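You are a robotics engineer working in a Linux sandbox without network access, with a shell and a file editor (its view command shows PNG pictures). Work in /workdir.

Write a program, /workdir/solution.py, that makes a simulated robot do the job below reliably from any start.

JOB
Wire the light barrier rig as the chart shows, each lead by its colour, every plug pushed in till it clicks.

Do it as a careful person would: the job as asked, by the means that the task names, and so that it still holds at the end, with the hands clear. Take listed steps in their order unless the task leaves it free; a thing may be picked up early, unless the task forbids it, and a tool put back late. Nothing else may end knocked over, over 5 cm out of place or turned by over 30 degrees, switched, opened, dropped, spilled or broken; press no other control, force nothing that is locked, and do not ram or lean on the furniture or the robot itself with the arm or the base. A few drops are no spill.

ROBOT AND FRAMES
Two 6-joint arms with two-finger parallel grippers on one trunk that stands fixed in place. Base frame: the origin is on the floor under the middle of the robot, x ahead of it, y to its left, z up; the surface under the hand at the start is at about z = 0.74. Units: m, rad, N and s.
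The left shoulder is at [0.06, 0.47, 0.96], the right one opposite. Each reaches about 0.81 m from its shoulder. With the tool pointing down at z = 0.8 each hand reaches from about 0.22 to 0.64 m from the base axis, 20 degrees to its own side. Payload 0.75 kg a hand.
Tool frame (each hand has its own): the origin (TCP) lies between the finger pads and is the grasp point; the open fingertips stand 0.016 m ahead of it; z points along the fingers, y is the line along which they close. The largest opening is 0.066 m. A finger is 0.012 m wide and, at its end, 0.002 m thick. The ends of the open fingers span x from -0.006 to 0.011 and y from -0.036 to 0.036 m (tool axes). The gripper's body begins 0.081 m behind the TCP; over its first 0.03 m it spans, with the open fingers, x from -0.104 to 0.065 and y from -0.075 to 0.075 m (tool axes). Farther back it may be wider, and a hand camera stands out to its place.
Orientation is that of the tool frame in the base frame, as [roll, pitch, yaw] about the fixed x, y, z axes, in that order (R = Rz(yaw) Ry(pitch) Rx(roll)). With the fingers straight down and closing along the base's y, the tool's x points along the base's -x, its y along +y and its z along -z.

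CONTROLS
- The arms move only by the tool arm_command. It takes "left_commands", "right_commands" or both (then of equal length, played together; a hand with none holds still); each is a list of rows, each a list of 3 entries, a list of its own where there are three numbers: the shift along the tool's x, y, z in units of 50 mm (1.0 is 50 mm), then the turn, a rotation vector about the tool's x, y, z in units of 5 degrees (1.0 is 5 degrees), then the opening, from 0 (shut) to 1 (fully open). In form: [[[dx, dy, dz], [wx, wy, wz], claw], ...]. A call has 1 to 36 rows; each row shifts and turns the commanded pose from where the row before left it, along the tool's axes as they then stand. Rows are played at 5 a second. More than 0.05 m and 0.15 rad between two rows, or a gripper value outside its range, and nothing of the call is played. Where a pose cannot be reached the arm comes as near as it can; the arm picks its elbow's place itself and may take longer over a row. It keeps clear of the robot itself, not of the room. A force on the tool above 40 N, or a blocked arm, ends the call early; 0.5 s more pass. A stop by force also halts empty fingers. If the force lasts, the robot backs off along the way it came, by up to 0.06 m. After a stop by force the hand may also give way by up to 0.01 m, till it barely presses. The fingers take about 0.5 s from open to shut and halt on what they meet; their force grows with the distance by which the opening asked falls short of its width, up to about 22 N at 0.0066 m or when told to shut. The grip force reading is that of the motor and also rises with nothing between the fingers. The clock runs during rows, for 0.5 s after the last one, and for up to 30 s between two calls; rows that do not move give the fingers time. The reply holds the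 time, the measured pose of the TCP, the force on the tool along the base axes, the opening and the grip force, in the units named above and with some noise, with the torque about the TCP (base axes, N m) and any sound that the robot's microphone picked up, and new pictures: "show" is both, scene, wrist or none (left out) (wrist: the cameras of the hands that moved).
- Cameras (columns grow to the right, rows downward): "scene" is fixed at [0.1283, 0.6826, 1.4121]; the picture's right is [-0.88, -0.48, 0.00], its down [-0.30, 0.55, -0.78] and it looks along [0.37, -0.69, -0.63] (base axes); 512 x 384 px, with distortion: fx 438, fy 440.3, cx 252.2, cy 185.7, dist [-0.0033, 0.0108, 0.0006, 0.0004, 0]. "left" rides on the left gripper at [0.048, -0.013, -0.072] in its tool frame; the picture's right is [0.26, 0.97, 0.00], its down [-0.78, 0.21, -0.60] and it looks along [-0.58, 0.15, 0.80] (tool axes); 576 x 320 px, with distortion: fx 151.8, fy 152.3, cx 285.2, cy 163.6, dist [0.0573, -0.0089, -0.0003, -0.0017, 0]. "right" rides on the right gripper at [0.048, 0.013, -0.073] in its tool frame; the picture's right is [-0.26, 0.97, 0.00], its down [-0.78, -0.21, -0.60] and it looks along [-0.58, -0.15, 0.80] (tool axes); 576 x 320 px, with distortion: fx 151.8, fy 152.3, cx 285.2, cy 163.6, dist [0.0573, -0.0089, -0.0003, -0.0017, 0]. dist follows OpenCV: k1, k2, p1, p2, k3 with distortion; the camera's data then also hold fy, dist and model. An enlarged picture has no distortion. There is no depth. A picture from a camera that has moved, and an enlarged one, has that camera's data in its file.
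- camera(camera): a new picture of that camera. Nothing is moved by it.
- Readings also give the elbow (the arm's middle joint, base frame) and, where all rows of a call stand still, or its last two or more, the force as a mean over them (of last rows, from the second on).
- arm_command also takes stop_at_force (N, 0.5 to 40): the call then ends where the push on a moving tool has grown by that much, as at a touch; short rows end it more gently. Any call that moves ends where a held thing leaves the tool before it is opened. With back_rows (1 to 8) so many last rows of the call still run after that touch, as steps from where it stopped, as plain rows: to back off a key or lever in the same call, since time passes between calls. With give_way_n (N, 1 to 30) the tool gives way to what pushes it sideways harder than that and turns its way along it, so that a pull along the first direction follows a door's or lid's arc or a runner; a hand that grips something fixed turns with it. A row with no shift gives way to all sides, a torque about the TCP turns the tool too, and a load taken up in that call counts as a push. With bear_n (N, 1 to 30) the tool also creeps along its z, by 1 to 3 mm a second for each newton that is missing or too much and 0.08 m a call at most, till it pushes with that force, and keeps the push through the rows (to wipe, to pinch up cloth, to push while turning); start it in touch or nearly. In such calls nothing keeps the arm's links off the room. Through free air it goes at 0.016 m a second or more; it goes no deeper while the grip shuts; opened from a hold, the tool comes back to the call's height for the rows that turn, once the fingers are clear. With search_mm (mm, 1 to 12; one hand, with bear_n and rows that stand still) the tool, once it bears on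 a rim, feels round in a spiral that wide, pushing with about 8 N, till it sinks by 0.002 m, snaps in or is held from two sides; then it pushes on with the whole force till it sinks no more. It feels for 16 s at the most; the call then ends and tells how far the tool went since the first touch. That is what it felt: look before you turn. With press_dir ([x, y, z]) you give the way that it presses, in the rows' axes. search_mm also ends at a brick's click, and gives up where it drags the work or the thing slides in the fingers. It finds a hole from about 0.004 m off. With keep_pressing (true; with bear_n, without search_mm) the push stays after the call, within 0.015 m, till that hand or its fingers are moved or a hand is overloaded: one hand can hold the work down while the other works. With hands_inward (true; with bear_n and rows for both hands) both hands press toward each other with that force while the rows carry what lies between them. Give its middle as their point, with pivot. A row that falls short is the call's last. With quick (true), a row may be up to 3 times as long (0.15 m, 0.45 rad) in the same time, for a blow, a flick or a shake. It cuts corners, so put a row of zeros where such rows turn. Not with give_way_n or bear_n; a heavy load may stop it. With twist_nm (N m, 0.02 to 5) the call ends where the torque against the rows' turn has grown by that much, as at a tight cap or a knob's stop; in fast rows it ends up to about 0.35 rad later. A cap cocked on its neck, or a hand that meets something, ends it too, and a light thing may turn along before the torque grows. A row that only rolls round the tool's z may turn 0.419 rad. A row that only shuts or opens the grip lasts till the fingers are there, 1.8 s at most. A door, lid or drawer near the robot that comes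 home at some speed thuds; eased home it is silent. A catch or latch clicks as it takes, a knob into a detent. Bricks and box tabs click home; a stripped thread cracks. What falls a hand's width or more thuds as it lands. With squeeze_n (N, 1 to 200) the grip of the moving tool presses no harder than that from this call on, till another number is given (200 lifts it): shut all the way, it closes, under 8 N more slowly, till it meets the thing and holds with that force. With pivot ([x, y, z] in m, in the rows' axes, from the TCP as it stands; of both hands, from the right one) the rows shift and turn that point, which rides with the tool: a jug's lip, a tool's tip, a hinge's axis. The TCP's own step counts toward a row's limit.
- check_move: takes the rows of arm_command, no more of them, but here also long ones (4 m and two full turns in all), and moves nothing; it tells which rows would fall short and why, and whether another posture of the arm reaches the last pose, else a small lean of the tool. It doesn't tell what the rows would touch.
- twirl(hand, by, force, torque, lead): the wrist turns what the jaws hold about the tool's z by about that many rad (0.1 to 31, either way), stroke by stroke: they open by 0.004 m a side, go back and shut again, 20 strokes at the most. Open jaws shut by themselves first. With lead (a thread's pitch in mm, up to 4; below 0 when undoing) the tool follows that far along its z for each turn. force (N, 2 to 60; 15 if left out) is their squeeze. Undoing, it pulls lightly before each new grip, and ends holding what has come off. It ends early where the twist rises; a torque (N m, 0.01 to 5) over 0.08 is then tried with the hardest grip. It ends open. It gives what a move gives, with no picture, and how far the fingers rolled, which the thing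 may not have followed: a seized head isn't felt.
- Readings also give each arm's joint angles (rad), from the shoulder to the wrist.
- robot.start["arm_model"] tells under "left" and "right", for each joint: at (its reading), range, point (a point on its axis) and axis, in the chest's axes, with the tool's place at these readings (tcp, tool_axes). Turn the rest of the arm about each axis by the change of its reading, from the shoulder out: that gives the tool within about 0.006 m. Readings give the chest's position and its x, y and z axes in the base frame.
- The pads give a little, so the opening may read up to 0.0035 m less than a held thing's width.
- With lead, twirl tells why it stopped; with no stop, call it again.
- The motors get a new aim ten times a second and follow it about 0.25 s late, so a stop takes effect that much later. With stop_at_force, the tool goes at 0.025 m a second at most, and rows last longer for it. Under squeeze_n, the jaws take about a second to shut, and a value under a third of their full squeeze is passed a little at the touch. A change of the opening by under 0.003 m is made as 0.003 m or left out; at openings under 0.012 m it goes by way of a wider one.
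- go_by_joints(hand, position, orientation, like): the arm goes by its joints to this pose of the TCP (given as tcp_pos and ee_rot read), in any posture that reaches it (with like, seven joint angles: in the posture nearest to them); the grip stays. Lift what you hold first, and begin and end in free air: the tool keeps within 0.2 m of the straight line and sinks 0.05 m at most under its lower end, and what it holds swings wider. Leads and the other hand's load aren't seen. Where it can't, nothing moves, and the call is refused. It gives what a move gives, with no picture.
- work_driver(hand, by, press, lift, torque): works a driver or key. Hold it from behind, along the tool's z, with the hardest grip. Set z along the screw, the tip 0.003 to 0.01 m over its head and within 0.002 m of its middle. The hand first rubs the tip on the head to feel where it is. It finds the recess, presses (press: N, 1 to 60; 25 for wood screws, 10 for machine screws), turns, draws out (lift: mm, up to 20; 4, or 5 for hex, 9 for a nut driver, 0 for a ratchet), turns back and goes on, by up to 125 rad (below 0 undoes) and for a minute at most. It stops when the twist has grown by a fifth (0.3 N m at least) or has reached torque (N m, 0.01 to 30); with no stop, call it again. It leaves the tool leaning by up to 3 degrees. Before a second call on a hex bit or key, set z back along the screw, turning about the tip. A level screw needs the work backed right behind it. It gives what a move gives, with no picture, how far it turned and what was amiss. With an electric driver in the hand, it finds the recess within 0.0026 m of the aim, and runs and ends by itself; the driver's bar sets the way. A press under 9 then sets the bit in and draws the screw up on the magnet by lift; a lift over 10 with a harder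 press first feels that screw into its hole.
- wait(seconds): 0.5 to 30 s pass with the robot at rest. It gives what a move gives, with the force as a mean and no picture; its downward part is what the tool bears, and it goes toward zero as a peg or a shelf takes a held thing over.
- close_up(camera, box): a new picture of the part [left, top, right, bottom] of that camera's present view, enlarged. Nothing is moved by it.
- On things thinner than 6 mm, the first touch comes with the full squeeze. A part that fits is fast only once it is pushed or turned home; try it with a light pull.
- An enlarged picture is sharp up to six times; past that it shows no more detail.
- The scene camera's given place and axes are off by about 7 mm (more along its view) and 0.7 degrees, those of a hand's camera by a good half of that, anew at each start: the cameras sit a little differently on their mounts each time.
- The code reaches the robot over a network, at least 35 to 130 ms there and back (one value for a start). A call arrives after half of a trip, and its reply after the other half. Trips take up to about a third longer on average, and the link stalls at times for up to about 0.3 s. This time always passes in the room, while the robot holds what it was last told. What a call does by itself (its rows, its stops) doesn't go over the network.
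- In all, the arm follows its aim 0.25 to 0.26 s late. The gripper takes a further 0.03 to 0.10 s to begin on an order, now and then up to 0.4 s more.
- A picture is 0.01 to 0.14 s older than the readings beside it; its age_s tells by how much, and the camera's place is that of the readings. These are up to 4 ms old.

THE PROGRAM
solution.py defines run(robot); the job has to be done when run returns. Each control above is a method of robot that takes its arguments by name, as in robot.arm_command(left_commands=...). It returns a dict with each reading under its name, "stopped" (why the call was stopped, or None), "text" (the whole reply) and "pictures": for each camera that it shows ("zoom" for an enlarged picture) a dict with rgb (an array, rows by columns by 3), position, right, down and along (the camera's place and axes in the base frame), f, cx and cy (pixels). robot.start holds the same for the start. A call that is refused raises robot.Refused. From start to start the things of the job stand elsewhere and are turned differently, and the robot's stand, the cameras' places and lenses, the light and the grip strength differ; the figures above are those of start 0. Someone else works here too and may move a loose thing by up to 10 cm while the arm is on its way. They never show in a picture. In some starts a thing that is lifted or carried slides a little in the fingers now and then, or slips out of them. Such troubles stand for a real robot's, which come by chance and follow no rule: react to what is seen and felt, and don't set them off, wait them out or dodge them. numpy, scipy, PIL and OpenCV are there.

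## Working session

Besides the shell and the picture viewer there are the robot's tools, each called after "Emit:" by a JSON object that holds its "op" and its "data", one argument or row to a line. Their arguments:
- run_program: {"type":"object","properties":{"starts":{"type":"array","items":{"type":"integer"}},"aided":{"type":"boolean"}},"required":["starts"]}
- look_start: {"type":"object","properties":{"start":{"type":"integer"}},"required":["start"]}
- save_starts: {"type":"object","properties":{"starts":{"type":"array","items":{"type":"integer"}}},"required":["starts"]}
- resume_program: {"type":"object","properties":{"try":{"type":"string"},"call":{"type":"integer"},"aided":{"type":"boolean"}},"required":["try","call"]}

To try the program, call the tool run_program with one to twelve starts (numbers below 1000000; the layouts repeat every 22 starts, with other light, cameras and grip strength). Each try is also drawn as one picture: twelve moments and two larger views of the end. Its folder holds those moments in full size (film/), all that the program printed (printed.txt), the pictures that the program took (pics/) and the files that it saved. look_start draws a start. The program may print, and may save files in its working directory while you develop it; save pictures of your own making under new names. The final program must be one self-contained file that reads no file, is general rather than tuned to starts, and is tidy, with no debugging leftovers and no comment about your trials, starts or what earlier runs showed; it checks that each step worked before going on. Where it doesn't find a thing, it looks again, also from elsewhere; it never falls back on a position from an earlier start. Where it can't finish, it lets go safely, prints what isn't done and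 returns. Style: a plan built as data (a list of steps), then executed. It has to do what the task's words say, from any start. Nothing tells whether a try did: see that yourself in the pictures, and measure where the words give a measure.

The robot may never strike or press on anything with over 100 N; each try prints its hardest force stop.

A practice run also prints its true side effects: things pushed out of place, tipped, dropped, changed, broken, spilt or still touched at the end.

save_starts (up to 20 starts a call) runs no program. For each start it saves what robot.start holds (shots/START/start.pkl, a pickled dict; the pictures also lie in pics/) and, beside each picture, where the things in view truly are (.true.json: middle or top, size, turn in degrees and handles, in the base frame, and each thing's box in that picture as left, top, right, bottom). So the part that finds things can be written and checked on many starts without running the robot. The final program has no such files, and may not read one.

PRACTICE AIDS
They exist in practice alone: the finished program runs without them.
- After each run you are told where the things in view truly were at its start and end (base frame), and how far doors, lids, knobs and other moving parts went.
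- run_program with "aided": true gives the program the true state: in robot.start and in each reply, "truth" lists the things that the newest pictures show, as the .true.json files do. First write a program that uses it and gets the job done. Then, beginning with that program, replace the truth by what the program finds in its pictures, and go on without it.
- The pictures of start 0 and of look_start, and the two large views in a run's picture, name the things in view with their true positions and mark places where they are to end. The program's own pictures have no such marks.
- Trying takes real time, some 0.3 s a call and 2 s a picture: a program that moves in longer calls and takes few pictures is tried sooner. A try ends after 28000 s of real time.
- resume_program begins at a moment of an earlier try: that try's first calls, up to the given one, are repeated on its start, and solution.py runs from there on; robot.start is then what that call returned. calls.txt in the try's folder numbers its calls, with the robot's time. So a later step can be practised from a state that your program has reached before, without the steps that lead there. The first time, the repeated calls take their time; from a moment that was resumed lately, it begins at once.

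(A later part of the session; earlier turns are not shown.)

```bash
cd /workdir; cat src/i_job.py src/j_plan.py
```

```text
# ----------------------------------------------------------------------------------- the job

class Job(LeadHandling):
    """The actions of which the plan is made."""

    def __init__(self, robot):
        super().__init__(robot)
        self.home_depths = {}  # how deep each socket's plug sat after its click; infinite if it has not clicked
        self.sides = {}

    @property
    def open_sockets(self):
        return [socket for socket in range(len(SOCKET_NAMES)) if socket not in self.seated]

    def find_leads(self):
        """Note on which side of the rig's middle, 1 for left and -1 for right, each lead lies."""
        for colour in COLOURS:
            self.turn_to(colour)
            plugs = self.table and self.table.plugs(colour, self.free_floor(self.table)) or self.survey()
            course, _ = self.follow_lead(plugs[0] if plugs else None)
            self.sides[colour] = 1 if self.rig.local(np.mean(course, axis=0)[:3, 3])[1] > 0 else -1
        print('SIDES', list(self.sides.values()))  #dev

    def choose_approach(self, socket):
        """The arm, and the pitch and roll of its hand, that best push a plug into this socket."""
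        tip = self.rig.sockets[socket] + HOME_DEPTH * self.rig.inward

        def merit(approach):
            tool = pushing_pose(tip, self.rig.inward, approach.roll, Grip(USUAL_BACK, approach.pitch).held)
            return (min(approach.arm.chain.leeway(tool), 0.22) + 30 * min(headroom(tool, self.rig, self.seated), 5 * MM)
                    + approach.arm.sign * tool[1, 3] - 0.1 * abs(approach.roll) - 0.2 * approach.pitch)

        return max((Approach(arm, pitch * DEG, -arm.sign * roll * DEG)
                    for arm in self.arms for pitch in (20, 30) for roll in (0, 8, 16, 24, 32)), key=merit)

    def line_up(self, socket, approach, held):
        """Bring the plug before the socket and look at both: gives the socket's centre and how the plug is held."""
        arm, inward, hole = approach.arm, self.rig.inward, self.rig.sockets[socket]
        eye = placed(inv(arm.pose), arm.present_view().origin)[1]
        aside = np.sign(eye) * np.clip(1.5 * (abs(eye) - 11 * MM), 0, 14 * MM)

        def waiting(gap, up=2, shift=0):
            tip = hole + (up * UP - gap * inward) * MM
            return pushing_pose(tip, inward, approach.roll, held) @ frame([0, aside + shift * MM, 0])

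        self.travel(arm, waiting(50), waiting(38), waiting(30))
        view = arm.look_around(placed(arm.pose @ held, [-USUAL_BACK, 0, 0]), 30 * MM)
        plug = fit_plug(view, view.tool @ held, self.wiring[socket], (4, 0.7, 2, 5, 1.5))
        if (plug is None or (plug[:3, 3] - view.tool[:3, 3]) @ plug[:3, 0] < 19 * MM
                or abs(plug[2, 0] - (view.tool @ held)[2, 0]) > 14 * DEG):
            raise Setback("the plug does not sit right in the fingers")
        print('  held', DEBUG[-1][2] / [MM, MM, MM, DEG, DEG], 'sup %.2f like %.2f' % DEBUG[-1][3:], 'truth', truth_of(self.wiring[socket], plug), now())  #dev
        for elsewhere in (None, waiting(34, 0), waiting(34, -3, 4), waiting(34, -3, -4)):
            if elsewhere is not None:
                print('RELOOK')  #dev
                arm.edge_to(elsewhere, gain=1)
            ring = fit_ring(arm.look_around(hole, 14 * MM), hole, inward, 12 * MM, 12 * MM)
            if ring is not None and norm(ring - hole) < 10 * MM:
                print('  ring', (ring - hole) @ self.rig.pose[:3, :3] * 1e3, 'score %.2f unexpl %.2f blur %.1f' % DEBUG[-1])  #dev
                return ring, inv(view.tool) @ plug
        raise Setback("the socket does not show")

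    def enter(self, approach, ring, held):
        """Lead the pin to the socket's centre and push lightly; tells whether it went in, and not onto the rim."""
        arm, inward = approach.arm, self.rig.inward
        self.tell = lambda tag: print('    ', tag, *(twist_between(pushing_pose(ring, inward, approach.roll, held) @ held, arm.pose @ held).reshape(2, 3) @ self.rig.pose[:3, :3] * [[1e3], [1 / DEG]]), arm.reading('contact_force'))  #dev
        arm.edge_to(pushing_pose(ring - 22 * MM * inward, inward, approach.roll, held), gain=1)
        for reach in (-15, -9, -4, 1.5):
            arm.edge_to(pushing_pose(ring + reach * MM * inward, inward, approach.roll, held))
            self.tell('at %4.1f' % reach)  #dev
        for force in arm.press(inward, (2, 4, 6, 6), ALL_JOINTS):
            self.tell('F %2d' % force)  #dev
            if force == 6 and ((arm.pose @ held)[:3, 3] - ring) @ inward > 2 * MM:
                return True
        print('MISS')  #dev
        return False

    def push_home(self, arm, forces):
        """Push ever harder, up to the robot's own limit, and tell whether the plug clicked."""
        clicks = arm.sounds["snap"]
        with suppress(Setback):
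            for _ in arm.press(self.rig.inward, forces, STIFF_ELBOW):
                self.tell('F %2d' % (_ + 6))  #dev
                if arm.sounds["snap"] > clicks:
                    break
        if arm.sounds["snap"] == clicks: print('JAM')  #dev
        return arm.sounds["snap"] > clicks

    def connect(self, socket):
        """Get a plug of the socket's colour and push it in till it clicks."""
        if socket in self.home_depths:
            self.inspect(socket)
        if socket in self.seated:
            return
        self.turn_to(self.wiring[socket])
        approach = self.approach = self.choose_approach(socket)
        print('SOCKET', socket, self.wiring[socket], approach.arm.side, approach.pitch / DEG, approach.roll / DEG, now())  #dev
        self.fetch(socket)
        arm, held = approach.arm, self.grip.held
        for higher in (0, 0, -1, 1):
            ring, held = self.line_up(socket, approach, held)
            self.home_depths[socket] = np.inf
            if self.enter(approach, ring + higher * MM * UP, held) and self.push_home(arm, range(2, 22, 2)):
                self.letdowns, self.laid = [], []
                return self.note_seated(socket, approach)
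            self.draw_out(arm)
        raise Setback("the plug did not click")

    def draw_out(self, arm):
        arm.relax()
        arm.move(shifted(arm.pose, -30 * MM * self.rig.inward), stride=8 * MM)

    def plug_in(self, socket, approach):
        """Look at the socket from close by: the pose of the plug in it, or None if it is empty."""
        arm, hole, inward = approach.arm, self.rig.sockets[socket], self.rig.inward
        grasp = pushing_pose(hole, inward, approach.roll, Grip(USUAL_BACK, approach.pitch).held)
        self.use(arm)
        for offset in ([0, 0, -45], [10, 12, -60], [-8, -12, -60]):
            arm.claw = HOVER_OPENING / FULL_OPENING
            self.travel(arm, grasp @ frame(np.multiply(offset, MM)))
            view = arm.look_around(hole - 22 * MM * inward, 36 * MM)
            plug = fit_plug(view, pointing(hole + 8 * MM * inward, inward), self.wiring[socket], (3, 1.5, 1.5, 3, 2))
            print('  inspect', socket, None if plug is None else (plug[:3, 3] - hole) @ self.rig.pose[:3, :3] * 1e3, now())  #dev
            if plug is not None or fit_ring(view, hole, inward, 10 * MM, 10 * MM) is not None:
                return plug
        raise Setback("neither the socket nor a plug in it shows")

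    def note_seated(self, socket, approach):
        """Let go of the plug that has clicked, and note how deep it then sits."""
        self.seated.add(socket)
        self.home_depths[socket] = HOME_DEPTH
        self.let_go()
        if (plug := self.plug_in(socket, approach)) is None:
            raise Setback("the plug came out again")
        self.home_depths[socket] = self.rig.local(plug[:3, 3])[0]

    def inspect(self, socket, tolerance=1 * MM):
        """Look whether the socket's plug sits as deep as at its click, and push it home if it does not."""
        self.turn_to(self.wiring[socket])
        approach = self.approach = self.choose_approach(socket)
        if (plug := self.plug_in(socket, approach)) is None:
            print('EMPTY', socket)  #dev
            self.seated.discard(socket)
            self.home_depths.pop(socket, None)
        elif self.rig.local(plug[:3, 3])[0] < self.home_depths.setdefault(socket, np.inf) - tolerance:
            print('HANGS', socket)  #dev
            self.seated.discard(socket)
            self.push_again(socket, approach, plug)
        else:
            self.seated.add(socket)

    def push_again(self, socket, approach, plug):
        """Grip a plug that is in its socket and push it; if it does not click, it has to have been home already."""
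        arm, grip = approach.arm, Grip(USUAL_BACK + 3 * MM, approach.pitch)
        self.tell = lambda tag: print('    ', tag, self.rig.local((arm.pose @ grip.held)[:3, 3]) * 1e3, arm.reading('contact_force'))  #dev
        arm.claw = grip.opening / FULL_OPENING
        grasp = pushing_pose(plug[:3, 3], self.rig.inward, approach.roll, grip.held)
        for gap in (22, 11, 4, 0):
            arm.edge_to(grasp @ frame([0, 0, -gap * MM]), 0.7)
        self.close_on(arm, grip)
        if self.push_home(arm, range(4, 21, 2)):
            return self.note_seated(socket, approach)
        if np.isinf(self.home_depths[socket]):
            raise Setback("the plug did not click")
        self.let_go()
        plug = self.plug_in(socket, approach)
        if plug is None or self.rig.local(plug[:3, 3])[0] < self.home_depths[socket] - 2.5 * MM:
            self.home_depths[socket] = np.inf
            raise Setback("the plug does not go home")
        self.seated.add(socket)

    def count_clicks(self):
        """Push the plugs again, one by one, while fewer have been heard to click and stay than seem to be home."""
        for socket in sorted(self.seated):
            if sum(arm.sounds["snap"] - arm.sounds["pop"] for arm in self.arms) < len(self.seated):
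                print('DOUBT', socket)  #dev
                self.inspect(socket, tolerance=-np.inf)

    def put_back(self, arm):
        """Bring the held plug down to the mat: to a good place, or straight down if it has caught on the way."""
        if at_rig := self.rig.local(arm.pose[:3, 3])[0] > -50 * MM:
            self.draw_out(arm)
        if at_rig or not arm.adrift:
            with suppress(Setback):
                return self.lay_down()
        arm.move(shifted(arm.pose, (LYING_HEIGHT + 15 * MM - arm.pose[2, 3]) * UP))

    def recover(self):
        """After a setback, empty the hand and lift it clear."""
        arm = self.active
        if self.grip and self.grip.back and self.grip.fits_opening(arm.reading("opening")):
            with suppress(Setback):
                self.put_back(arm)
        if arm.claw == 0:
            self.let_go()
        self.steady(arm)

# ---------------------------------------------------------------------------------- the plan

ROUNDS = 7


@dataclass(frozen=True)
class Step:
    """What is to be done, by which of the job's actions, and how often it may be tried."""
    purpose: str
    action: Callable
    arguments: tuple = ()
    tries: int = 4


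def carry_out(job, step):
    """Try the step till it has worked, and tell whether it did. A fit with nothing to go by raises ValueError."""
    for _ in range(step.tries):
        try:
            step.action(*step.arguments)
            return True
        except (Setback, ValueError) as setback:
            print('  SETBACK', setback, now())  #dev
            if isinstance(setback, ValueError): traceback.print_exc(file=sys.stdout)  #dev
            reason = setback
        for _ in range(3):
            with suppress(Setback):
                job.recover()
                break
    print(f"Could not {step.purpose}: {reason}")
    return False


def preparation_plan(job):
    return [Step("move the hands aside", job.stand_clear),
            *(Step(f"measure the rig with the {arm.side} hand", job.measure_rig, (arm,)) for arm in job.arms),
            Step("read the chart", job.read_wiring),
            Step("find the leads", job.find_leads)]


def wiring_plan(job):
    """Wire the open sockets, in such an order that few loose plugs get covered by finished leads, and check all.

    After any urgent lead comes the right half of the rig, and in each half first the lead that already lies
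    there. Such a lead begins at the block; one that is fetched from the other side begins at its device.
    """
    def turn(socket):
        colour = job.wiring[socket]
        home = 1 if SOCKET_PLACES[[socket, job.other_end(socket)]].sum() > 0 else -1
        stray = home != job.sides[colour]
        return -job.urgency[colour], home, stray, colour, (socket in PORTS) == stray

    return [*(Step(f"plug the {job.wiring[socket]} lead into {SOCKET_NAMES[socket]}", job.connect, (socket,))
              for socket in sorted(job.open_sockets, key=turn)),
            *(Step(f"check {name}", job.inspect, (socket,)) for socket, name in enumerate(SOCKET_NAMES)),
            Step("account for every click", job.count_clicks)]


def closing_plan(job):
    return [Step("move the hands clear", job.stand_clear)]


def run(robot):
    job = Job(robot)
    if all(carry_out(job, step) for step in preparation_plan(job)):
        for _ in range(ROUNDS):
            with suppress(ChangeOfPlan):
                for step in wiring_plan(job):
                    carry_out(job, step)
            if not job.open_sockets:
                break
    for step in closing_plan(job):
        carry_out(job, step)
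    if job.open_sockets:
        print("Not done: no plug is home in", ", ".join(SOCKET_NAMES[socket] for socket in job.open_sockets))
    print('SEATED', len(job.seated))  #dev
```

```bash
cd /workdir; cat src/a_geom.py src/b_arm.py
```

```text
"""Wire the light barrier rig as its chart shows.

The hands first measure the sockets, which also calibrates their joints and cameras, and read the
chart. From that a plan is built as a list of steps, and each step is carried out and checked.
"""
import copy
import itertools
import re
from collections import Counter
from contextlib import suppress
from dataclasses import astuple, dataclass
from typing import Callable

import cv2
import numpy as np
from numpy.linalg import inv, norm
from scipy.optimize import least_squares
from scipy.spatial.transform import Rotation
from scipy.special import ndtr

MM = 0.001
DEG = np.pi / 180
UP = np.array([0.0, 0.0, 1.0])
TABLE = 0.74
MAT_COLOUR = np.array([106.0, 140.0, 122.0])

# The rig: a row of level sockets, each marked by a thin bright ring.
SOCKET_HEIGHT = TABLE + 36 * MM
RING_RADIUS = 5.61 * MM
RING_WIDTH = 0.65 * MM
PORT_PITCH = 48 * MM
SOCKET_NAMES = ("SENDER", "RECEIVER", "port 1", "port 2", "port 3", "port 4", "VALVE", "LAMP")
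SOCKET_PLACES = np.array([315, 195, 72, 24, -24, -72, -195, -315]) * MM
DEVICE_HEIGHTS = np.array([64, 64, 64, 64, 64, 64, 88, 104]) * MM
PORTS = (2, 3, 4, 5)

# A plug, measured back from its tip: pin, metal nut, coloured body, boot.
PLUG_RADIUS = 7.5 * MM
NUT_FRONT, BODY_FRONT, BODY_BACK, PLUG_LENGTH = 10.75 * MM, 22 * MM, 53.4 * MM, 65 * MM
HOME_DEPTH = 10.5 * MM
CABLE_LENGTH = 0.56
LYING_HEIGHT = TABLE + PLUG_RADIUS
COLOURS = ("yellow", "orange", "black", "purple")


class Setback(Exception):
    """An action did not have the effect that it should."""


class ChangeOfPlan(Exception):
    """Something has been seen that calls for another order of the steps."""


# ---------------------------------------------------------------------------------- geometry

def unit(v):
    v = np.asarray(v, float)
    return v / norm(v, axis=-1, keepdims=True)


def rotation(vector):
    return Rotation.from_rotvec(vector).as_matrix()


def heading(yaw):
    return np.array([np.cos(yaw), np.sin(yaw), 0.0])


def yaw_of(v):
    return np.arctan2(v[1], v[0])


def wrapped(angle):
    return (angle + np.pi) % (2 * np.pi) - np.pi


def frame(origin, axes=np.eye(3)):
    pose = np.eye(4)
    pose[:3, :3], pose[:3, 3] = axes, origin
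    return pose


def pointing(origin, direction):
    """The frame whose x is the given direction and whose y is level."""
    ahead, left = unit(direction), unit(np.cross(UP, direction))
    return frame(origin, np.column_stack([ahead, left, np.cross(ahead, left)]))


def attitude(yaw, pitch=0.0, roll=0.0):
    """Tool axes for fingers that point down, swung forward by pitch and to the left by roll."""
    return Rotation.from_euler("ZXY", [yaw, roll, -pitch]).as_matrix() @ np.diag([-1.0, 1.0, -1.0])


def placed(pose, points):
    return np.asarray(points) @ pose[:3, :3].T + pose[:3, 3]


def shifted(pose, shift):
    return frame(pose[:3, 3] + shift, pose[:3, :3])


def nudged(pose, twist):
    """The pose shifted by twist[:3] and turned about its own origin by twist[3:]."""
    return frame(pose[:3, 3] + twist[:3], rotation(twist[3:]) @ pose[:3, :3])


def twist_between(start, end):
    return np.r_[end[:3, 3] - start[:3, 3], Rotation.from_matrix(end[:3, :3] @ start[:3, :3].T).as_rotvec()]


def plane_grid(centre, across, down, width, height, cell):
    """The points of a rectangle in space, laid out like the pixels of a picture."""
    u, v = (cell * (np.arange(n) - (n - 1) / 2) for n in (round(width / cell), round(height / cell)))
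    return centre + u[None, :, None] * across + v[:, None, None] * down


def lattice(*axes):
    return np.stack(np.meshgrid(*axes, indexing="ij"), -1).reshape(-1, len(axes))


class View:
    """A hand camera's picture, with its lens and its pose."""

    def __init__(self, picture, arm):
        self.rgb = (picture["rgb"] * arm.colour_gain).astype(np.float32)
        self.focal = np.array([picture["f"], picture.get("fy") or picture["f"]])
        self.centre = np.array([picture["cx"], picture["cy"]])
        self.radial = picture.get("dist", (0.0, 0.0))[:2]
        axes = Rotation.from_matrix(np.column_stack([picture[key] for key in ("right", "down", "along")]))
        self.read_pose = frame(picture["position"], axes.as_matrix())
        self.arm, self.joints, self.read_tool = arm, arm.joints, arm.read_pose
        self.opening = arm.reading("opening")
        self.locate()

    def locate(self):
        """Work out where the tool and the camera truly were, by the arm's present calibration."""
        self.tool = self.arm.corrected(self.read_tool, self.joints)
        self.pose = self.tool @ self.arm.mount_error() @ inv(self.read_tool) @ self.read_pose
        self.origin, self.axes = self.pose[:3, 3], self.pose[:3, :3]

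    def project(self, points):
        local = (points - self.origin) @ self.axes
        flat = np.clip(local[..., :2] / np.maximum(local[..., 2:], 1e-4), -9, 9)
        r2 = np.minimum((flat * flat).sum(-1, keepdims=True), 5.0)
        return flat * (1 + r2 * (self.radial[0] + r2 * self.radial[1])) * self.focal + self.centre

    def rays(self, pixels):
        flat = (np.asarray(pixels, float) - self.centre) / self.focal
        return unit(np.concatenate([flat, np.ones_like(flat[..., :1])], -1) @ self.axes.T)

    def on_plane(self, pixels, point, normal):
        rays = self.rays(pixels)
        return self.origin + rays * ((point - self.origin) @ normal / (rays @ normal))[..., None]

    def shows(self, points):
        pixels = self.project(points)
        return ((pixels >= 1) & (pixels <= np.array(self.rgb.shape[1::-1]) - 2)).all(-1)

    def shows_freely(self, points, margin=1.5 * MM):
        """Which points are in the picture and not behind one of the hand's own fingers."""
        eye = placed(inv(self.tool), self.origin) - FINGER_APEX
        rays, free = (points - self.origin) @ self.tool[:3, :3], self.shows(points)
        for back in np.arange(0, 61, 12) * MM:
            share = (-back - eye[2]) / np.maximum(rays[..., 2], 1e-6)
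            x, y = eye[0] + share * rays[..., 0], eye[1] + share * rays[..., 1]
            free &= (share > 1) | (x > 0.3 * back + margin) | (abs(y) < self.opening / 2 + 0.1 * back - margin)
        return free

    def sample(self, pixels, image=None):
        return cv2.remap(self.rgb if image is None else image, pixels.astype(np.float32), None,
                         cv2.INTER_LINEAR, borderMode=cv2.BORDER_REPLICATE)

    def pixel_size(self, point):
        return (point - self.origin) @ self.axes[:, 2] / self.focal[0]

    def flatten(self, grid):
        """The picture redrawn on a plane grid."""
        middle = grid[len(grid) // 2, grid.shape[1] // 2]
        blur = np.clip(0.5 * norm(grid[0, 1] - grid[0, 0]) / self.pixel_size(middle), 0.4, 3.0)
        return self.sample(self.project(grid), cv2.GaussianBlur(self.rgb, (0, 0), blur))


# -------------------------------------------------------------------------------------- arms

FULL_OPENING = 66 * MM
FINGER_APEX = np.array([8.7, 0.0, 16.0]) * MM
JOINT_STIFFNESS = np.array([70.0, 220.0, 300.0, 70.0, 135.0, 10.0])
JOINT_SAG = np.array([0.0, 40.0, 25.0, 50.0, 20.0, 0.0]) * 1e-3  # for each metre of the tool's lever
JOINT_FRICTION = np.array([2.0, 13.0, 7.5, 3.0, 4.0, 3.0]) * 1e-3
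ALL_JOINTS, STIFF_ELBOW = [0, 1, 2, 3, 4, 5], [0, 1, 4]


class Chain:
    """The kinematics of one arm."""

    def __init__(self, start, side):
        model, chest = start["arm_model"][side], np.array(start["chest position"])
        self.used = [i for i, axis in enumerate(model["axis"]) if np.any(axis)]
        self.axes = unit(np.array(model["axis"])[self.used])
        self.points = np.array(model["point"])[self.used] + chest
        self.rest = np.array(model["at"])[self.used]
        self.limits = np.array(model["range"])[self.used]
        self.tool = frame(model["tcp"] + chest, Rotation.from_matrix(np.transpose(model["tool_axes"])).as_matrix())

    def pose_and_jacobian(self, joints):
        axes, points, link = [], [], np.eye(4)
        for axis, point, turn in zip(self.axes, self.points, rotation(self.axes * (joints - self.rest)[:, None])):
            axes.append(link[:3, :3] @ axis)
            points.append(placed(link, point))
            link = link @ frame(point - turn @ point, turn)
        pose = link @ self.tool
        return pose, np.hstack([np.cross(axes, pose[:3, 3] - points), axes]).T

    def pose(self, joints):
        return self.pose_and_jacobian(joints)[0]

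    def solve(self, goal, joints=None):
        """The joint angles, elbow up, that put the tool at the goal; None if there are none."""
        if joints is None:
            sense, bearing = self.axes[0, 2], yaw_of(goal[:3, 3] - self.points[0])
            swivel = wrapped(bearing - yaw_of(np.cross(goal[:3, 1], UP)))
            joints = np.array([sense * bearing, 0.4, 1.7, 0.0, 1.0, sense * swivel])
        for _ in range(30):
            pose, jacobian = self.pose_and_jacobian(joints)
            miss = twist_between(pose, goal)
            if norm(miss) < 1e-5:
                return joints
            step = np.linalg.solve(jacobian.T @ jacobian + 1e-6 * np.eye(6), jacobian.T @ miss)
            joints = joints + step * min(1.0, 0.4 / norm(step))
        return None

    def leeway(self, goal):
        """How far (rad) the joints stay from their stops, a stretched elbow and a straight wrist."""
        joints = self.solve(goal)
        if joints is None:
            return -1.0
        return min((joints - self.limits[:, 0]).min(), (self.limits[:, 1] - joints).min(),
                   joints[2] - 0.5, joints[4] - 0.1)


class Arm:
    """One arm with its gripper and camera. Poses are true ones unless they are called read."""

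    def __init__(self, robot, side):
        self.robot, self.side, self.reply = robot, side, robot.start
        self.sign = 1 if side == "left" else -1
        self.chain = Chain(robot.start, side)
        self.joint_errors, self.mount_twist = np.zeros(6), np.zeros(6)
        self.aim, self.goal, self.claw, self.adrift = self.read_pose, self.pose, 1.0, True
        self.lean, self.sounds, self.colour_gain = np.zeros(6), Counter(), np.ones(3)
        self.lens = View(robot.start["pictures"][side], self)

    def call(self, control, **arguments):
        """Use one of the robot's controls, and note what its microphone heard meanwhile."""
        try:
            reply = getattr(self.robot, control)(**arguments)
        except self.robot.Refused as refusal:
            raise Setback(str(refusal)) from refusal
        self.sounds.update(re.findall(r"\w+", str(reply.get("heard", ""))))
        return reply

    def reading(self, name):
        return np.array(self.reply[f"{self.side}_{name}"])

    @property
    def joints(self):
        return self.reading("joint angles")[self.chain.used]

    @property
    def read_pose(self):
        return frame(self.reading("tcp_pos"), Rotation.from_euler("xyz", self.reading("ee_rot")).as_matrix())

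    @property
    def pose(self):
        return self.corrected(self.read_pose, self.joints)

    @property
    def jacobian(self):
        return self.chain.pose_and_jacobian(self.joints + self.joint_errors)[1]

    def corrected(self, read_pose, joints):
        return self.chain.pose(joints + self.joint_errors) @ inv(self.chain.pose(joints)) @ read_pose

    def mount_error(self):
        return nudged(frame(FINGER_APEX), self.mount_twist) @ frame(-FINGER_APEX)

    def station(self, x, y, z, yaw, pitch, roll=0):
        """A pose given in m and degrees for the left hand, mirrored for the right."""
        return frame([x, self.sign * y, z], attitude(self.sign * yaw * DEG, pitch * DEG, self.sign * roll * DEG))

    def rows(self, aims):
        """The command rows that lead the commanded pose through the aims."""
        rows = []
        for start, end in zip([self.aim] + aims, aims):
            twist = twist_between(np.eye(4), inv(start) @ end)
            count = int(max(norm(twist[:3]) / 0.045, norm(twist[3:]) / 0.145)) + 1
            shift, turn = twist[:3] / count, twist[3:] / count
            rows += [[(rotation(-i * turn) @ shift / 0.05).tolist(), (turn / (5 * DEG)).tolist(), float(self.claw)]
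                     for i in range(count)]
        return rows

    def steer(self, aims):
        rows = self.rows(aims)
        for first in range(0, len(rows), 36):
            self.reply = self.call("arm_command", show="none", **{f"{self.side}_commands": rows[first:first + 36]})
            if self.reply["stopped"] or "out of reach" in self.reply["text"]:
                self.aim, self.goal, self.adrift = self.read_pose, self.pose, True
                raise Setback(self.reply["stopped"] or f"the {self.side} hand fell short")
        self.aim = aims[-1]

    def aim_for(self, joints):
        """The commanded pose under which the joints, sagging and held back by friction, come to these angles."""
        levers = self.chain.pose_and_jacobian(joints)[1][2]
        return self.chain.pose(joints + JOINT_SAG * levers + JOINT_FRICTION * self.lean)

    def anchor(self):
        """Command the present pose outright: rows are relative, and at first or after a stop the aim is unknown."""
        self.lean = np.zeros(6)
        self.aim = self.aim_for(self.joints)
        self.reply = self.call(
            "go_by_joints", hand=self.side, position=self.aim[:3, 3].tolist(),
            orientation=Rotation.from_matrix(self.aim[:3, :3]).as_euler("xyz").tolist(),
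            like=self.reading("joint angles").tolist())
        self.goal, self.adrift = self.pose, bool(self.reply["stopped"])

    def route(self, goals, stride):
        """Aims that lead the tool on straight lines through the goals."""
        joints, aims = self.joints, []
        for goal in goals:
            first, last = joints, self.chain.solve(goal)
            if last is None:
                raise Setback(f"the {self.side} hand cannot reach that far")
            last = last - self.joint_errors
            start, end = self.chain.pose(first)[:3, 3], self.chain.pose(last)[:3, 3]
            count = int(max(norm(end - start) / stride, abs(last - first).max() / 0.12)) + 1
            for share in np.arange(1, count + 1) / count:
                between = first + share * (last - first)
                on_line = frame(start + share * (end - start), self.chain.pose(between)[:3, :3])
                solved = self.chain.solve(on_line, between)
                before, joints = joints, between if solved is None else solved
                self.lean_toward(joints - before)
                aims.append(self.aim_for(joints))
        return aims

    def lean_toward(self, turns):
        """Note which way (-1 to 1) each joint is driven against its friction, and give the change."""
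        before, self.lean = self.lean, np.clip(self.lean + turns / 0.002, -1, 1)
        return self.lean - before

    def move(self, *goals, stride=35 * MM):
        self.steer(self.route(goals, stride))
        self.goal = goals[-1]

    def edge_to(self, goal, gain=0.5):
        """A short move that also makes up for a share of what the last one missed."""
        miss = twist_between(self.pose, self.goal)
        step = twist_between(self.goal, goal) + miss * min(gain, 10 * MM / max(norm(miss[:3]), MM))
        reversal = 0.8 * JOINT_FRICTION * self.lean_toward(np.linalg.solve(self.jacobian, step))
        self.steer([nudged(self.aim, step + self.jacobian @ reversal)])
        self.goal = goal

    def press(self, direction, forces, moving):
        """Add each of the forces in turn to the present push, following what gives way with the moving joints.

        The other joints only bear their load, so their friction stays out of the force reading.
        """
        aim, start, joints, jacobian = self.aim, self.pose[:3, 3], self.joints, self.jacobian
        turns = np.zeros(6)
        turns[moving] = np.linalg.solve(jacobian[:len(moving), moving], np.r_[direction, 0, 0, 0][:len(moving)])
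        if norm(jacobian[3:] @ turns) > 0.4 * DEG / MM:
            print('WRIST', norm(jacobian[3:] @ turns))  #dev
            turns = np.linalg.solve(jacobian, np.r_[direction, 0, 0, 0])
        reversal, self.lean = JOINT_FRICTION * (np.sign(turns) - self.lean), np.sign(turns)
        for force in forces:
            advance = (self.pose[:3, 3] - start) @ direction
            lead = reversal + advance * turns + force * direction @ jacobian[:3] / JOINT_STIFFNESS
            self.steer([nudged(aim, twist_between(self.chain.pose(joints), self.chain.pose(joints + lead)))])
            yield force

    def relax(self):
        """Stay in place and stop pushing."""
        self.lean = np.zeros(6)
        self.steer([self.aim_for(self.joints)])
        self.goal = self.pose

    def set_opening(self, width):
        self.claw = width / FULL_OPENING
        self.steer([self.aim] * 2)

    def zoom(self, box):
        reply = self.call("close_up", camera=self.side, box=[float(edge) for edge in box])
        return View(reply["pictures"]["zoom"], self)

    def present_view(self):
        """The camera's whole field as it stands now, without a new picture."""
        view = copy.copy(self.lens)
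        view.read_pose = self.read_pose @ inv(view.read_tool) @ view.read_pose
        view.joints, view.read_tool, view.opening = self.joints, self.read_pose, self.reading("opening")
        view.locate()
        return view

    def look_at(self, points):
        """An enlarged picture that takes in all the points."""
        pixels = self.present_view().project(np.asarray(points))
        size = np.array(self.lens.rgb.shape[1::-1])
        half = size * np.clip((np.ptp(pixels, axis=0) / size).max(), 1 / 6, 0.9) / 2
        middle = np.clip((pixels.min(0) + pixels.max(0)) / 2, half, size - half)
        return self.zoom(np.r_[middle - half, middle + half])

    def look_around(self, point, radius):
        return self.look_at(point + radius * np.vstack([np.eye(3), -np.eye(3)]))

    def look_wide(self):
        """The two enlarged halves of the strip that the fingers leave free."""
        height, width = self.lens.rgb.shape[:2]
        return [self.zoom([left, 0, left + width / 2, height / 2]) for left in (0, width / 2)]
```

```bash
cd /workdir; cat src/e_plugs.py src/f_grips.py src/g_bench.py
```

```text
# --------------------------------------------------------------------------------- the plugs
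# A plug's pose has its origin at the tip and its x along the way that the plug points.

TRACE_STEP = 8 * MM
ABOUT_TURN = frame(np.zeros(3), rotation(np.pi * UP))


def tail_of(plug):
    """The pose at which the cable leaves the plug, pointing along the cable."""
    return plug @ frame([-PLUG_LENGTH, 0, 0]) @ ABOUT_TURN


class Map:
    """A patch of the table seen from above, with what each spot of it looks like."""

    def __init__(self, views, pose, length, width, cell):
        self.pose, self.cell = pose, cell
        self.grid = plane_grid(pose[:3, 3], pose[:3, 0], pose[:3, 1], length, width, cell)
        image, self.seen, self.eyes = mosaic(views, self.grid)
        self.image = image  #dev
        mat = classify(image, 255)["mat"] * self.seen
        window = (int(0.08 / cell),) * 2
        ground = (cv2.blur(image[..., 1] * mat, window) + 0.01 * MAT_COLOUR[1]) / (cv2.blur(mat, window) + 0.01)
        self.kinds = {name: likeness * self.seen for name, likeness in classify(image, ground).items()}
        # From afar the black cable takes on the mat's hue, and shows only as a thin dark line.
        light = image.max(-1)
        around = np.minimum(cv2.morphologyEx(light, cv2.MORPH_CLOSE, np.ones((7, 7))), ground) + 1
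        line = ramp(light / around, 0.7, 0.55) * self.seen * (sum(self.kinds[c] for c in COLOURS if c != "black") < 0.1)
        self.kinds.update(black=np.maximum(self.kinds["black"], line), mat=self.kinds["mat"] * (1 - line))

    def share(self, kinds, points):
        """How much of the table at these points, or at each row of them, looks like one of the kinds."""
        cells = placed(inv(self.pose), points)[..., :2] / self.cell + (np.array(self.seen.shape[::-1]) - 1) / 2
        rows = cells.reshape(-1, *cells.shape[-2:]).astype(np.float32)
        return sum(cv2.remap(self.kinds[kind], rows, None, cv2.INTER_LINEAR).mean(1).reshape(cells.shape[:-2])
                   for kind in kinds)

    def shown_at(self, point):
        """Where on the map a point above the table shows."""
        sights = unit(self.grid - self.eyes)
        misses = np.where(self.seen, norm(np.cross(point - self.eyes, sights), axis=-1), np.inf)
        return self.grid[np.unravel_index(misses.argmin(), misses.shape)]

    def flanks(self, kinds, plug, lengthwise, sideways):
        """The kinds' shares in two strips, given in mm, to the left and right of a plug."""
        strip = lattice(np.arange(*lengthwise), np.arange(*sideways), [0]) * MM
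        return self.share(kinds, placed(plug, [strip, strip * [1, -1, 1]]))

    def crossings(self, colour, plug):
        """The places, measured back from its tip, at which another lead lies on top of the plug."""
        backs = np.arange(-6, 70)
        rows = placed(plug, lattice(-backs, [-2, 0, 2], [0]).reshape(-1, 3, 3) * MM)
        nearby = [other for other in COLOURS
                  if other != colour and self.flanks([other], plug, (-90, 20), (9, 17)).max() > 0.025]
        return backs[self.share(nearby, rows) > 0.5] * MM if nearby else np.empty(0)

    def cable_near(self, colour, guess, shifts, turns, stretch):
        """The best match for a stretch (mm) of cable along the guess, shifted aside and turned, and its share."""
        poses = [guess @ frame([0, shift * MM, 0], rotation(turn * DEG * UP)) for shift, turn in lattice(shifts, turns)]
        line, beside = (lattice(np.arange(*stretch), sides, [0]) * MM for sides in ([-1, 1], [-7, 7]))
        shares = (self.share([colour], np.array([placed(pose, line) for pose in poses]))
                  - 0.7 * self.share([colour], np.array([placed(pose, beside) for pose in poses])))
        best = (shares - abs(lattice(shifts, turns)) @ [0.01, 0.003]).argmax()
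        return poses[best], shares[best]

    def trace(self, colour, start):
        """Poses along the cable that runs on from the start, as far as it shows."""
        course, hidden = [start], 0
        while hidden < 7 and len(course) < CABLE_LENGTH / TRACE_STEP:
            pose, share = self.cable_near(colour, course[-1] @ frame([TRACE_STEP, 0, 0]),
                                          np.arange(-1 - 2 * hidden, 2 + 2 * hidden), np.arange(-40, 41, 5), (0, 18))
            hidden = 0 if share > 0.25 else hidden + 1
            course.append(course[-1] @ frame([TRACE_STEP, 0, 0]) if hidden else pose)
        return course[:len(course) - hidden]

    @property
    def brink(self):
        """The x just inside the mat's near edge."""
        return self.grid[0, np.argmax(self.kinds["mat"].sum(0) > 0.4 * self.seen.sum(0)), 0] + 10 * MM

    def hangs_over(self, colour, where):
        """Whether one of that lead's plugs, or most of its cable, hangs over the mat's near edge."""
        plugs, brink = self.plugs(colour, where)[:2], self.brink
        on_mat = sum(next((step * TRACE_STEP for step, pose in enumerate(self.trace(colour, tail_of(plug)))
                           if pose[0, 3] < brink), np.inf) for plug in plugs)
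        DEBUG.append('%.2f %d %.2f' % (brink, len(plugs), on_mat))  #dev
        return any(plug[0, 3] < brink for plug in plugs) or on_mat < (0, CABLE_LENGTH, CABLE_LENGTH / 3)[len(plugs)]

    def longest_stretch(self, colour, where):
        """Poses along the longest stretch of that cable that shows in the cells given."""
        amid_mat = cv2.morphologyEx(self.kinds["mat"], cv2.MORPH_CLOSE, np.ones((5, 5)))
        score, courses = cv2.blur(self.kinds[colour] * amid_mat, (5, 5)) * self.kinds[colour] * where, []
        for _ in range(3):
            spot = self.grid[np.unravel_index(score.argmax(), score.shape)]
            seed = self.cable_near(colour, frame(spot), [0], np.arange(-90, 90, 5), (-12, 13))[0]
            courses.append(self.trace(colour, self.trace(colour, seed)[-1] @ ABOUT_TURN))
            score[norm(self.grid - spot, axis=-1) < 0.08] = 0
        return max(courses, key=len)

    def plugs(self, colour, where):
        """The poses of what looks like a plug of that colour in the cells given, the likeliest first.

        There has to be mat on both sides of it or, for a very good match, at least of its cable.
        """
        span = np.arange(-int(30 * MM / self.cell), int(30 * MM / self.cell) + 1) * self.cell
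        x, y = np.meshgrid(span, span)
        middle, turns, scores = (BODY_FRONT + BODY_BACK) / 2, np.arange(0, 360, 7.5) * DEG, []
        for turn in turns:
            back, aside = middle - x * np.cos(turn) - y * np.sin(turn), y * np.cos(turn) - x * np.sin(turn)

            def cover(kind, first, last, offset, half_width):
                inside = np.minimum.reduce([back - first, last - back, half_width - abs(aside - offset)])
                weights = ramp(inside, -self.cell / 2, self.cell / 2)
                return cv2.filter2D(self.kinds[kind], -1, weights / weights.sum())

            nut = NUT_FRONT, BODY_FRONT - MM, 0, PLUG_RADIUS - 2 * MM
            body = cover(colour, BODY_FRONT, BODY_BACK, 0, PLUG_RADIUS - MM)
            flanks = [cover(colour, BODY_FRONT, BODY_BACK, side * (PLUG_RADIUS + 3 * MM), 2 * MM) for side in (1, -1)]
            scores.append(body * (1 + 0.5 * cover("bright", *nut)) - 0.3 * cover(colour, *nut)
                          - 0.6 * np.minimum(*flanks) - 0.15 * np.maximum(*flanks))
        best, score, found = np.argmax(scores, axis=0), np.max(scores, axis=0) * where, []
        while score.max() > 0.75 and len(found) < 4:
            cell = np.unravel_index(score.argmax(), score.shape)
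            direction = self.pose[:3, :3] @ heading(turns[best[cell]])
            plug = pointing(self.grid[cell] + middle * direction, direction)
            if self.flanks(["mat"], plug, (-150 if score.max() > 1.1 else -70, -10), (9, 35)).min() > 0.1:
                found.append(plug)
                DEBUG.append(score.max())  #dev
            local = placed(inv(plug), self.grid)
            score[(abs(local[..., 0] + middle) < 30 * MM) & (abs(local[..., 1]) < 11 * MM)] = 0
        DEBUG.append(-score.max())  #dev
        return found


def on_plug(pose, eye, back, share, radius=PLUG_RADIUS):
    """Points on the plug's mantle, so far back from the tip and so far round toward the contour seen from eye."""
    local = placed(inv(pose), eye)
    angle = np.arctan2(local[2], local[1]) + share * np.arccos(PLUG_RADIUS / norm(local[1:]))
    return placed(pose, np.column_stack([-back, radius * np.cos(angle), radius * np.sin(angle)]))


def fit_plug(view, guess, colour, spread):
    """The pose of the plug near the guess, or None if there is none.

    spread is how far it may be off: along, aside and up (mm), in pitch and in yaw (degrees).
    """
    spread = np.multiply(spread, [MM, MM, MM, DEG, DEG])
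    pivot = frame([-(BODY_FRONT + BODY_BACK) / 2, 0, 0])
    mat = classify(view.rgb, 255)["mat"] > 0.5
    kinds = classify(cv2.GaussianBlur(view.rgb, (0, 0), 2), np.median(np.r_[view.rgb[mat, 1], MAT_COLOUR[1]]))

    def posed(state):
        return guess @ nudged(pivot, np.insert(state, 3, 0)) @ inv(pivot)

    def look(kind, states, backs, shares, radius=PLUG_RADIUS):
        back, share = lattice(np.multiply(backs, MM), shares).T

        def spots(state):
            return on_plug(posed(state), view.origin, back, share, radius)

        motions = np.array([spots(step) - spots(-step) for step in np.diag(spread)]) / 2
        pixels = view.project(spots(0 * spread) + np.tensordot(states / spread, motions, 1))
        return view.sample(pixels, kinds[kind]).mean(1)

    def likeness(states):
        body = look(colour, states, (23.5, 26, 32, 40, 46, 50), (-0.6, -0.3, 0, 0.3, 0.6))
        nut = [(12.5, 15, 18, 20.5), (-0.4, -0.2, 0, 0.2, 0.4)]
        flanks = look(colour, states, (26, 34, 42, 46, 50), (-1, 1), PLUG_RADIUS + 2 * MM)
        return body - 0.5 * flanks + 0.5 * (look("bright", states, *nut) - look(colour, states, *nut))

    steps = [np.arange(-int(2.5 * size / step), int(2.5 * size / step) + 1) * step
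             for size, step in zip(spread, [1.5 * MM, 1.5 * MM, 3 * MM, 8 * DEG, 5 * DEG])]
    trials = lattice(*steps)
    state = trials[(likeness(trials) - 0.02 * ((trials / spread) ** 2).sum(1)).argmax()]

    sides = lattice(np.linspace(NUT_FRONT + 1.5 * MM, BODY_BACK - 3 * MM, 22), [-1, 1])
    back, share = np.vstack([sides, lattice([NUT_FRONT, BODY_FRONT], np.linspace(-0.75, 0.75, 11))]).T
    free = view.shows_freely(on_plug(posed(state), view.origin, back, share), margin=0)
    back, share = back[free], share[free]
    if len(back) < 20:
        return None

    def outline(trial):
        points, lengthwise = on_plug(posed(trial), view.origin, back, share), abs(share) == 1
        further = on_plug(posed(trial), view.origin, back + MM * lengthwise, share + 0.01 * ~lengthwise)
        return points, unit(further - points)

    state, support = snap_outline(view, view.rgb, outline, state, spread, np.array([2, 1.2, 0.6, 0.4]) * MM)
    DEBUG.append((view, outline(state)[0], state, support, likeness(state[None])[0]))  #dev
    return posed(state) if support > 0.45 and likeness(state[None])[0] > 0.5 else None


# ------------------------------------------------------------------------------------- grips

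HOVER_OPENING = 38 * MM
USUAL_BACK = 31 * MM
GRIP_PLACES = np.r_[16:47:3, 72, 78, 84] * MM
GRIP_ATTITUDES = lattice((20, 30, 42, 0, -15), (0, 8, -8, 17, -17, 26, -26, 35, -35), (0, 180)) * DEG
PAD_MIDDLE = 3 * MM
FINGERTIPS = lattice([-1.2, 8.7], [-10.5, 10.5], [16]) * MM
HAND_HULL = MM * np.vstack(
    [lattice(np.linspace(-104, 65, 12), np.linspace(-75, 75, 11), [-81, -130]),
     lattice([30, 56], [-38, 0, 38], [-62])]
    + [lattice([-1.2 - 0.37 * up, 8.7 + 0.19 * up], np.array([-1, 1]) * (13.6 + 0.44 * up), [16 - up])
       for up in range(0, 97, 8)])
PLUG_ROOM = lattice(np.arange(-75, 11, 3), np.arange(-27, 28, 3), [0]) * MM
STAND_FRONT, STAND_TOP = 0.176, 0.86


@dataclass(frozen=True)
class Grip:
    """How a hand takes a plug: how far back from its tip, at what pitch and roll, and turned how far from its line.

    With back at zero, it takes a spot of bare cable instead.
    """
    back: float
    pitch: float
    roll: float = 0.0
    turn: float = 0.0

    @property
    def on_cable(self):
        return not 0 < self.back < PLUG_LENGTH

    @property
    def awkwardness(self):
        """How much less sure this grip is than the usual one; rolled fingers may close above a cable that lies flat."""
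        return (min(1e3 * (self.back - USUAL_BACK) ** 2, 10 * self.back) + 0.1 * abs(self.turn) + 0.4 * abs(self.roll)
                + 2.5 * (not self.back and abs(self.roll) > 20 * DEG))

    def tool(self, plug, gap=0.0):
        """The tool's pose, gap mm short of where its fingertips reach about as low as a level plug's underside."""
        axes = attitude(yaw_of(plug[:3, 0]) + self.turn, self.pitch, self.roll)
        lowest = ((FINGERTIPS - [PAD_MIDDLE, 0, 0]) @ axes[2]).min()
        depth = (lowest + PLUG_RADIUS + (0.5 if self.on_cable else -1) * MM) / axes[2, 2]
        return frame(placed(plug, [-self.back, 0, 0]) - axes @ [PAD_MIDDLE, 0, depth + gap * MM], axes)

    @property
    def held(self):
        """The plug's pose in the tool's frame, for a grip along its line."""
        return inv(Grip(self.back, self.pitch).tool(np.eye(4)))

    @property
    def opening(self):
        """How wide the fingers stand as they come down."""
        return 17 * MM if self.on_cable else 24 * MM

    def fits_opening(self, opening):
        """Whether the fingers have closed as far as they should; their tips may meet under a cable that arches up."""
        if self.on_cable:
            return opening < 7 * MM and (opening > 0.5 * MM or not self.back)
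        return 12 * MM < opening < 15.5 * MM

    def footprint(self, plug):
        """The spots of the table that the fingertips come down on and sweep over."""
        sides = self.opening / 2 / MM + np.array([-2.5, -1, 1, 3])
        spots = lattice(np.linspace(-8, 8, 9), np.r_[-sides, sides], [0]) * MM
        return placed(plug @ frame([-self.back, 0, 0]), spots)


@dataclass(frozen=True)
class Approach:
    """The arm that pushes a plug in, and the pitch and roll of its hand."""
    arm: Arm
    pitch: float
    roll: float

    def takes(self, arm, grip):
        """Whether a plug in this grip can be pushed in without being laid down first."""
        return (arm is self.arm and grip.turn == 0 and np.isclose(grip.pitch, self.pitch)
                and abs(grip.roll) < 10 * DEG and 24 * MM < grip.back < 42 * MM)


def pushing_pose(tip, inward, roll, held):
    """The tool's pose that puts a plug, given in the tool's frame, at the tip's place, pointing inward."""
    return pointing(tip, inward) @ frame(np.zeros(3), rotation([roll, 0, 0])) @ inv(held)


def stand_clearance(tool):
    points = placed(tool, HAND_HULL)
    return np.maximum(points[:, 0] - STAND_FRONT, points[:, 2] - STAND_TOP).min()


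def headroom(tool, rig, seated):
    """How far the hand at this pose stays from the rig, the chart and the seated plugs."""
    points = placed(tool, HAND_HULL)
    x, y, z = rig.local(points).T[..., None]
    aside = abs(y - SOCKET_PLACES)
    devices = np.maximum(np.maximum(-x, aside - 32 * MM), points[:, 2:] - TABLE - DEVICE_HEIGHTS)
    plugs = np.maximum(-x - PLUG_LENGTH, np.maximum(aside, z) - PLUG_RADIUS)[:, sorted(seated)]
    return min(devices.min(), plugs.min(initial=1.0), 70 * MM - x.max())

# --------------------------------------------------------------------------------- the bench
# Stations are x, y, z (m), yaw, pitch, roll (degrees) for the left hand.

PARKING = (0.30, 0.42, 1.05, -15, 0)
SURVEY_STATIONS = ((0.35, 0.13, 1.08, -11, -11, -18), (0.38, 0.13, 1.08, -16, 7, -14), (0.41, 0.13, 1.08, -20, 24, -8))
RIG_STATIONS = ((0.36, 0.13, 0.94, -15, 46), (0.40, 0.06, 0.95, -15, 52), (0.32, 0.08, 0.93, -15, 50))
CALIBRATION_STATIONS = ((-0.10, 0.12, 0.86, 15, 35, -25), (-0.15, 0.25, 0.85, 0, 45),  # x, y from the rig
                        (-0.12, 0.12, 0.93, -70, 15), (-0.20, 0.38, 0.98, -45, 35))
CHART_STATIONS = ((-0.14, 0.10, 1.03, -20, 60), (-0.18, 0.16, 1.0, -15, 68),  # x from the rig
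                  (-0.10, 0.04, 1.06, -20, 55))
CARRY_HEIGHT, SWING_HEIGHT = TABLE + 0.14, TABLE + 0.26
FINGER_BOX = (170, 85, 406, 216)


class Bench:
    """The two arms, and the rig and the chart as they have measured and read them."""

    def __init__(self, robot):
        self.arms = [Arm(robot, "left"), Arm(robot, "right")]
        self.active, self.rig, self.wiring, self.sightings = self.arms[0], None, None, []

    def overhead(self, arm, pose, height):
        """A pose in free air, drawn back from this one along its fingers, and at least that high if in reach."""
        spot = placed(pose, [0, 0, max(0, height - pose[2, 3]) / min(pose[2, 2], -0.3)])
        spot[0] = np.clip(spot[0], 0.28, self.rig.pose[0, 3] - 0.08 if self.rig else np.inf)
        for place in np.linspace(spot, [0.33, 0.25 * arm.sign, spot[2]], 20):
            if arm.chain.leeway(choice := frame(place, pose[:3, :3])) > 0.08:
                return choice
        raised = shifted(pose, 30 * MM * UP)
        return raised if arm.chain.leeway(raised) > 0 else pose

    def steady(self, arm):
        """After a stop, lift the hand clear and command its pose anew."""
        if arm.adrift:
            arm.move(self.overhead(arm, arm.pose, CARRY_HEIGHT))
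            arm.anchor()

    def park(self, arm):
        arm.move(self.overhead(arm, arm.pose, CARRY_HEIGHT + 0.02), arm.station(*PARKING))
        if arm.adrift:
            arm.anchor()

    def use(self, arm):
        """Let this arm have the bench to itself."""
        if self.active is not arm:
            self.park(self.active)
        self.active = arm

    def stand_clear(self):
        for arm in sorted(self.arms, key=lambda arm: arm is not self.active):
            self.park(arm)

    def tune_camera(self, arm):
        views = [arm.zoom(FINGER_BOX)]
        for station in SURVEY_STATIONS + RIG_STATIONS:
            arm.move(arm.station(*station))
            views.append(arm.zoom(FINGER_BOX))
            if station == SURVEY_STATIONS[1]:
                balance_colours(arm)
            if station in RIG_STATIONS and (shift := camera_shift(views)) is not None:
                arm.mount_twist[:3] = shift
                return
        raise Setback(f"the {arm.side} camera does not show its fingers")

    def find_rig(self, arm):
        for station in RIG_STATIONS:
            arm.move(arm.station(*station))
            if (block := find_block(arm.look_wide())) is None:
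                continue
            view = arm.look_at(block + lattice([-0.07, 0.0], [-0.13, 0.13], [0.0]))
            if (ports := find_ports(view)) is not None:
                self.rig = self.rig or Rig(ports)
                self.sightings += [(view, socket, pixel) for socket, pixel in zip(PORTS, view.project(ports))]
                calibrate(self.rig, self.arms, self.sightings)
                return
        raise Setback(f"the {arm.side} camera does not show the rig")

    def sight_sockets(self, arm):
        """Take the bearings of up to four sockets from where the hand is, and calibrate anew."""
        field, sockets = arm.present_view(), self.rig.sockets
        shown = np.flatnonzero(field.shows_freely(sockets, margin=4 * MM)
                               & (unit(sockets - field.origin) @ self.rig.inward > 0.4))
        n = len(self.sightings)  #dev
        for socket in shown[np.linspace(0, len(shown) - 1, min(4, len(shown))).round().astype(int)]:
            view = arm.look_around(sockets[socket], 25 * MM)
            if (ring := fit_ring(view, sockets[socket], self.rig.inward)) is not None:
                self.sightings.append((view, socket, view.project(ring)))
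        calibrate(self.rig, self.arms, self.sightings)
        r = calibrate(self.rig, self.arms, self.sightings)  #dev
        print('  cal', shown, [int(s[1]) for s in self.sightings[n:]], np.round(r[2 * n:], 1), 'rms %.2f' % r.std())  #dev

    def measure_rig(self, arm):
        """Calibrate the arm by taking the sockets' bearings from several postures."""
        self.use(arm)
        self.tune_camera(arm)
        self.find_rig(arm)
        self.sight_sockets(arm)
        for x, y, z, *angles in CALIBRATION_STATIONS:
            x, y, _ = placed(self.rig.pose, [x, arm.sign * y, 0])
            arm.move(arm.station(x, max(arm.sign * y, 0.1), z, *angles))
            self.sight_sockets(arm)
        print('CAL', arm.side, arm.joint_errors * 1e3, arm.mount_twist * 1e3, self.rig.pose[:2, 3] * 1e3, '%.1f' % (yaw_of(self.rig.inward) / DEG), now())  #dev

    def read_wiring(self):
        arm, face = self.active, self.rig.pose[0, 3]
        for x, *rest in CHART_STATIONS:
            arm.move(arm.station(face + x, *rest))
            if wiring := read_chart(arm.look_wide(), self.rig):
                print('CHART', [c for _, c in DEBUG[-1].most_common(3)], ''.join(c[0] for c in wiring))  #dev
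                self.wiring = wiring
                return
        raise Setback("the chart cannot be read")

    def other_end(self, socket):
        return next(other for other, colour in enumerate(self.wiring)
                    if colour == self.wiring[socket] and other != socket)
```

```bash
cd /workdir; for s in 223 228 230; do echo == $s; ls runs/047_start$s | head; head -c 1500 runs/047_start$s/printed.txt; wc -l runs/047_start$s/calls.txt; ls runs/047_start$s/pics | wc -l; done; head -5 runs/047_start223/calls.txt | cut -c1-400
```

```text
== 223
calls.txt
film
film.png
pics
printed.txt
solution.py
Could not plug the purple lead into port 3: no hand can get at the purple lead
Could not plug the purple lead into LAMP: no hand can get at the purple lead
Could not plug the purple lead into port 3: no hand can get at the purple lead
Could not plug the purple lead into LAMP: no hand can get at the purple lead
Could not plug the purple lead into port 3: no hand can get at the purple lead
Could not plug the purple lead into LAMP: no hand can get at the purple lead
Could not plug the purple lead into port 3: no hand can get at the purple lead
Could not plug the purple lead into LAMP: no hand can get at the purple lead
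Could not plug the purple lead into port 3: no hand can get at the purple lead
Could not plug the purple lead into LAMP: no hand can get at the purple lead
Could not plug the purple lead into port 3: no hand can get at the purple lead
Could not plug the purple lead into LAMP: no hand can get at the purple lead
Could not plug the purple lead into port 3: no hand can get at the purple lead
Could not plug the purple lead into LAMP: no hand can get at the purple lead
Not done: no plug is home in port 3, LAMP
1678 runs/047_start223/calls.txt
1834
== 228
calls.txt
film
film.png
pics
printed.txt
solution.py
Could not plug the yellow lead into port 2: no hand can get at the yellow lead
Could not plug the yellow lead into SENDER: no hand can get at the yellow lead
Could not plug the yellow lead into port 2: no hand can get at the yellow lead
Could not plug the yellow lead into SENDER: no hand can get at the yellow lead
Could not plug the yellow lead into port 2: no hand can get at the yellow lead
Could not plug the yellow lead into SENDER: no hand can get at the yellow lead
Could not plug the yellow lead into port 2: no hand can get at the yellow lead
Could not plug the yellow lead into SENDER: no hand can get at the yellow lead
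Could not plug the yellow lead into port 2: no hand can get at the yellow lead
Could not plug the yellow lead into SENDER: no hand can get at the yellow lead
Could not plug the yellow lead into port 2: no hand can get at the yellow lead
Could not plug the yellow lead into SENDER: no hand can get at the yellow lead
Could not plug the yellow lead into port 2: no hand can get at the yellow lead
Could not plug the yellow lead into SENDER: no hand can get at the yellow lead
Not done: no plug is home in SENDER, port 2
1687 runs/047_start228/calls.txt
1820
== 230
calls.txt
film
film.png
pics
printed.txt
solution.py
Could not plug the purple lead into port 3: no hand can get at the purple lead
Could not plug the purple lead into LAMP: no hand can get at the purple lead
Could not plug the purple lead into port 3: no hand can get at the purple lead
Could not plug the purple lead into port 3: no hand can get at the purple lead
Could not plug the purple lead into LAMP: no hand can get at the purple lead
Could not plug the purple lead into port 3: no hand can get at the purple lead
Could not plug the purple lead into LAMP: no hand can get at the purple lead
Could not plug the purple lead into port 3: no hand can get at the purple lead
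Could not plug the purple lead into LAMP: no hand can get at the purple lead
Could not plug the purple lead into port 3: no hand can get at the purple lead
Could not plug the purple lead into LAMP: no hand can get at the purple lead
Could not plug the purple lead into port 3: no hand can get at the purple lead
Could not plug the purple lead into LAMP: no hand can get at the purple lead
Not done: no plug is home in port 3, LAMP
1593 runs/047_start230/calls.txt
1738
1 2.8 s arm_command
2 3.5 s go_by_joints
3 6.3 s arm_command
4 7.0 s go_by_joints
5 7.1 s close_up
```

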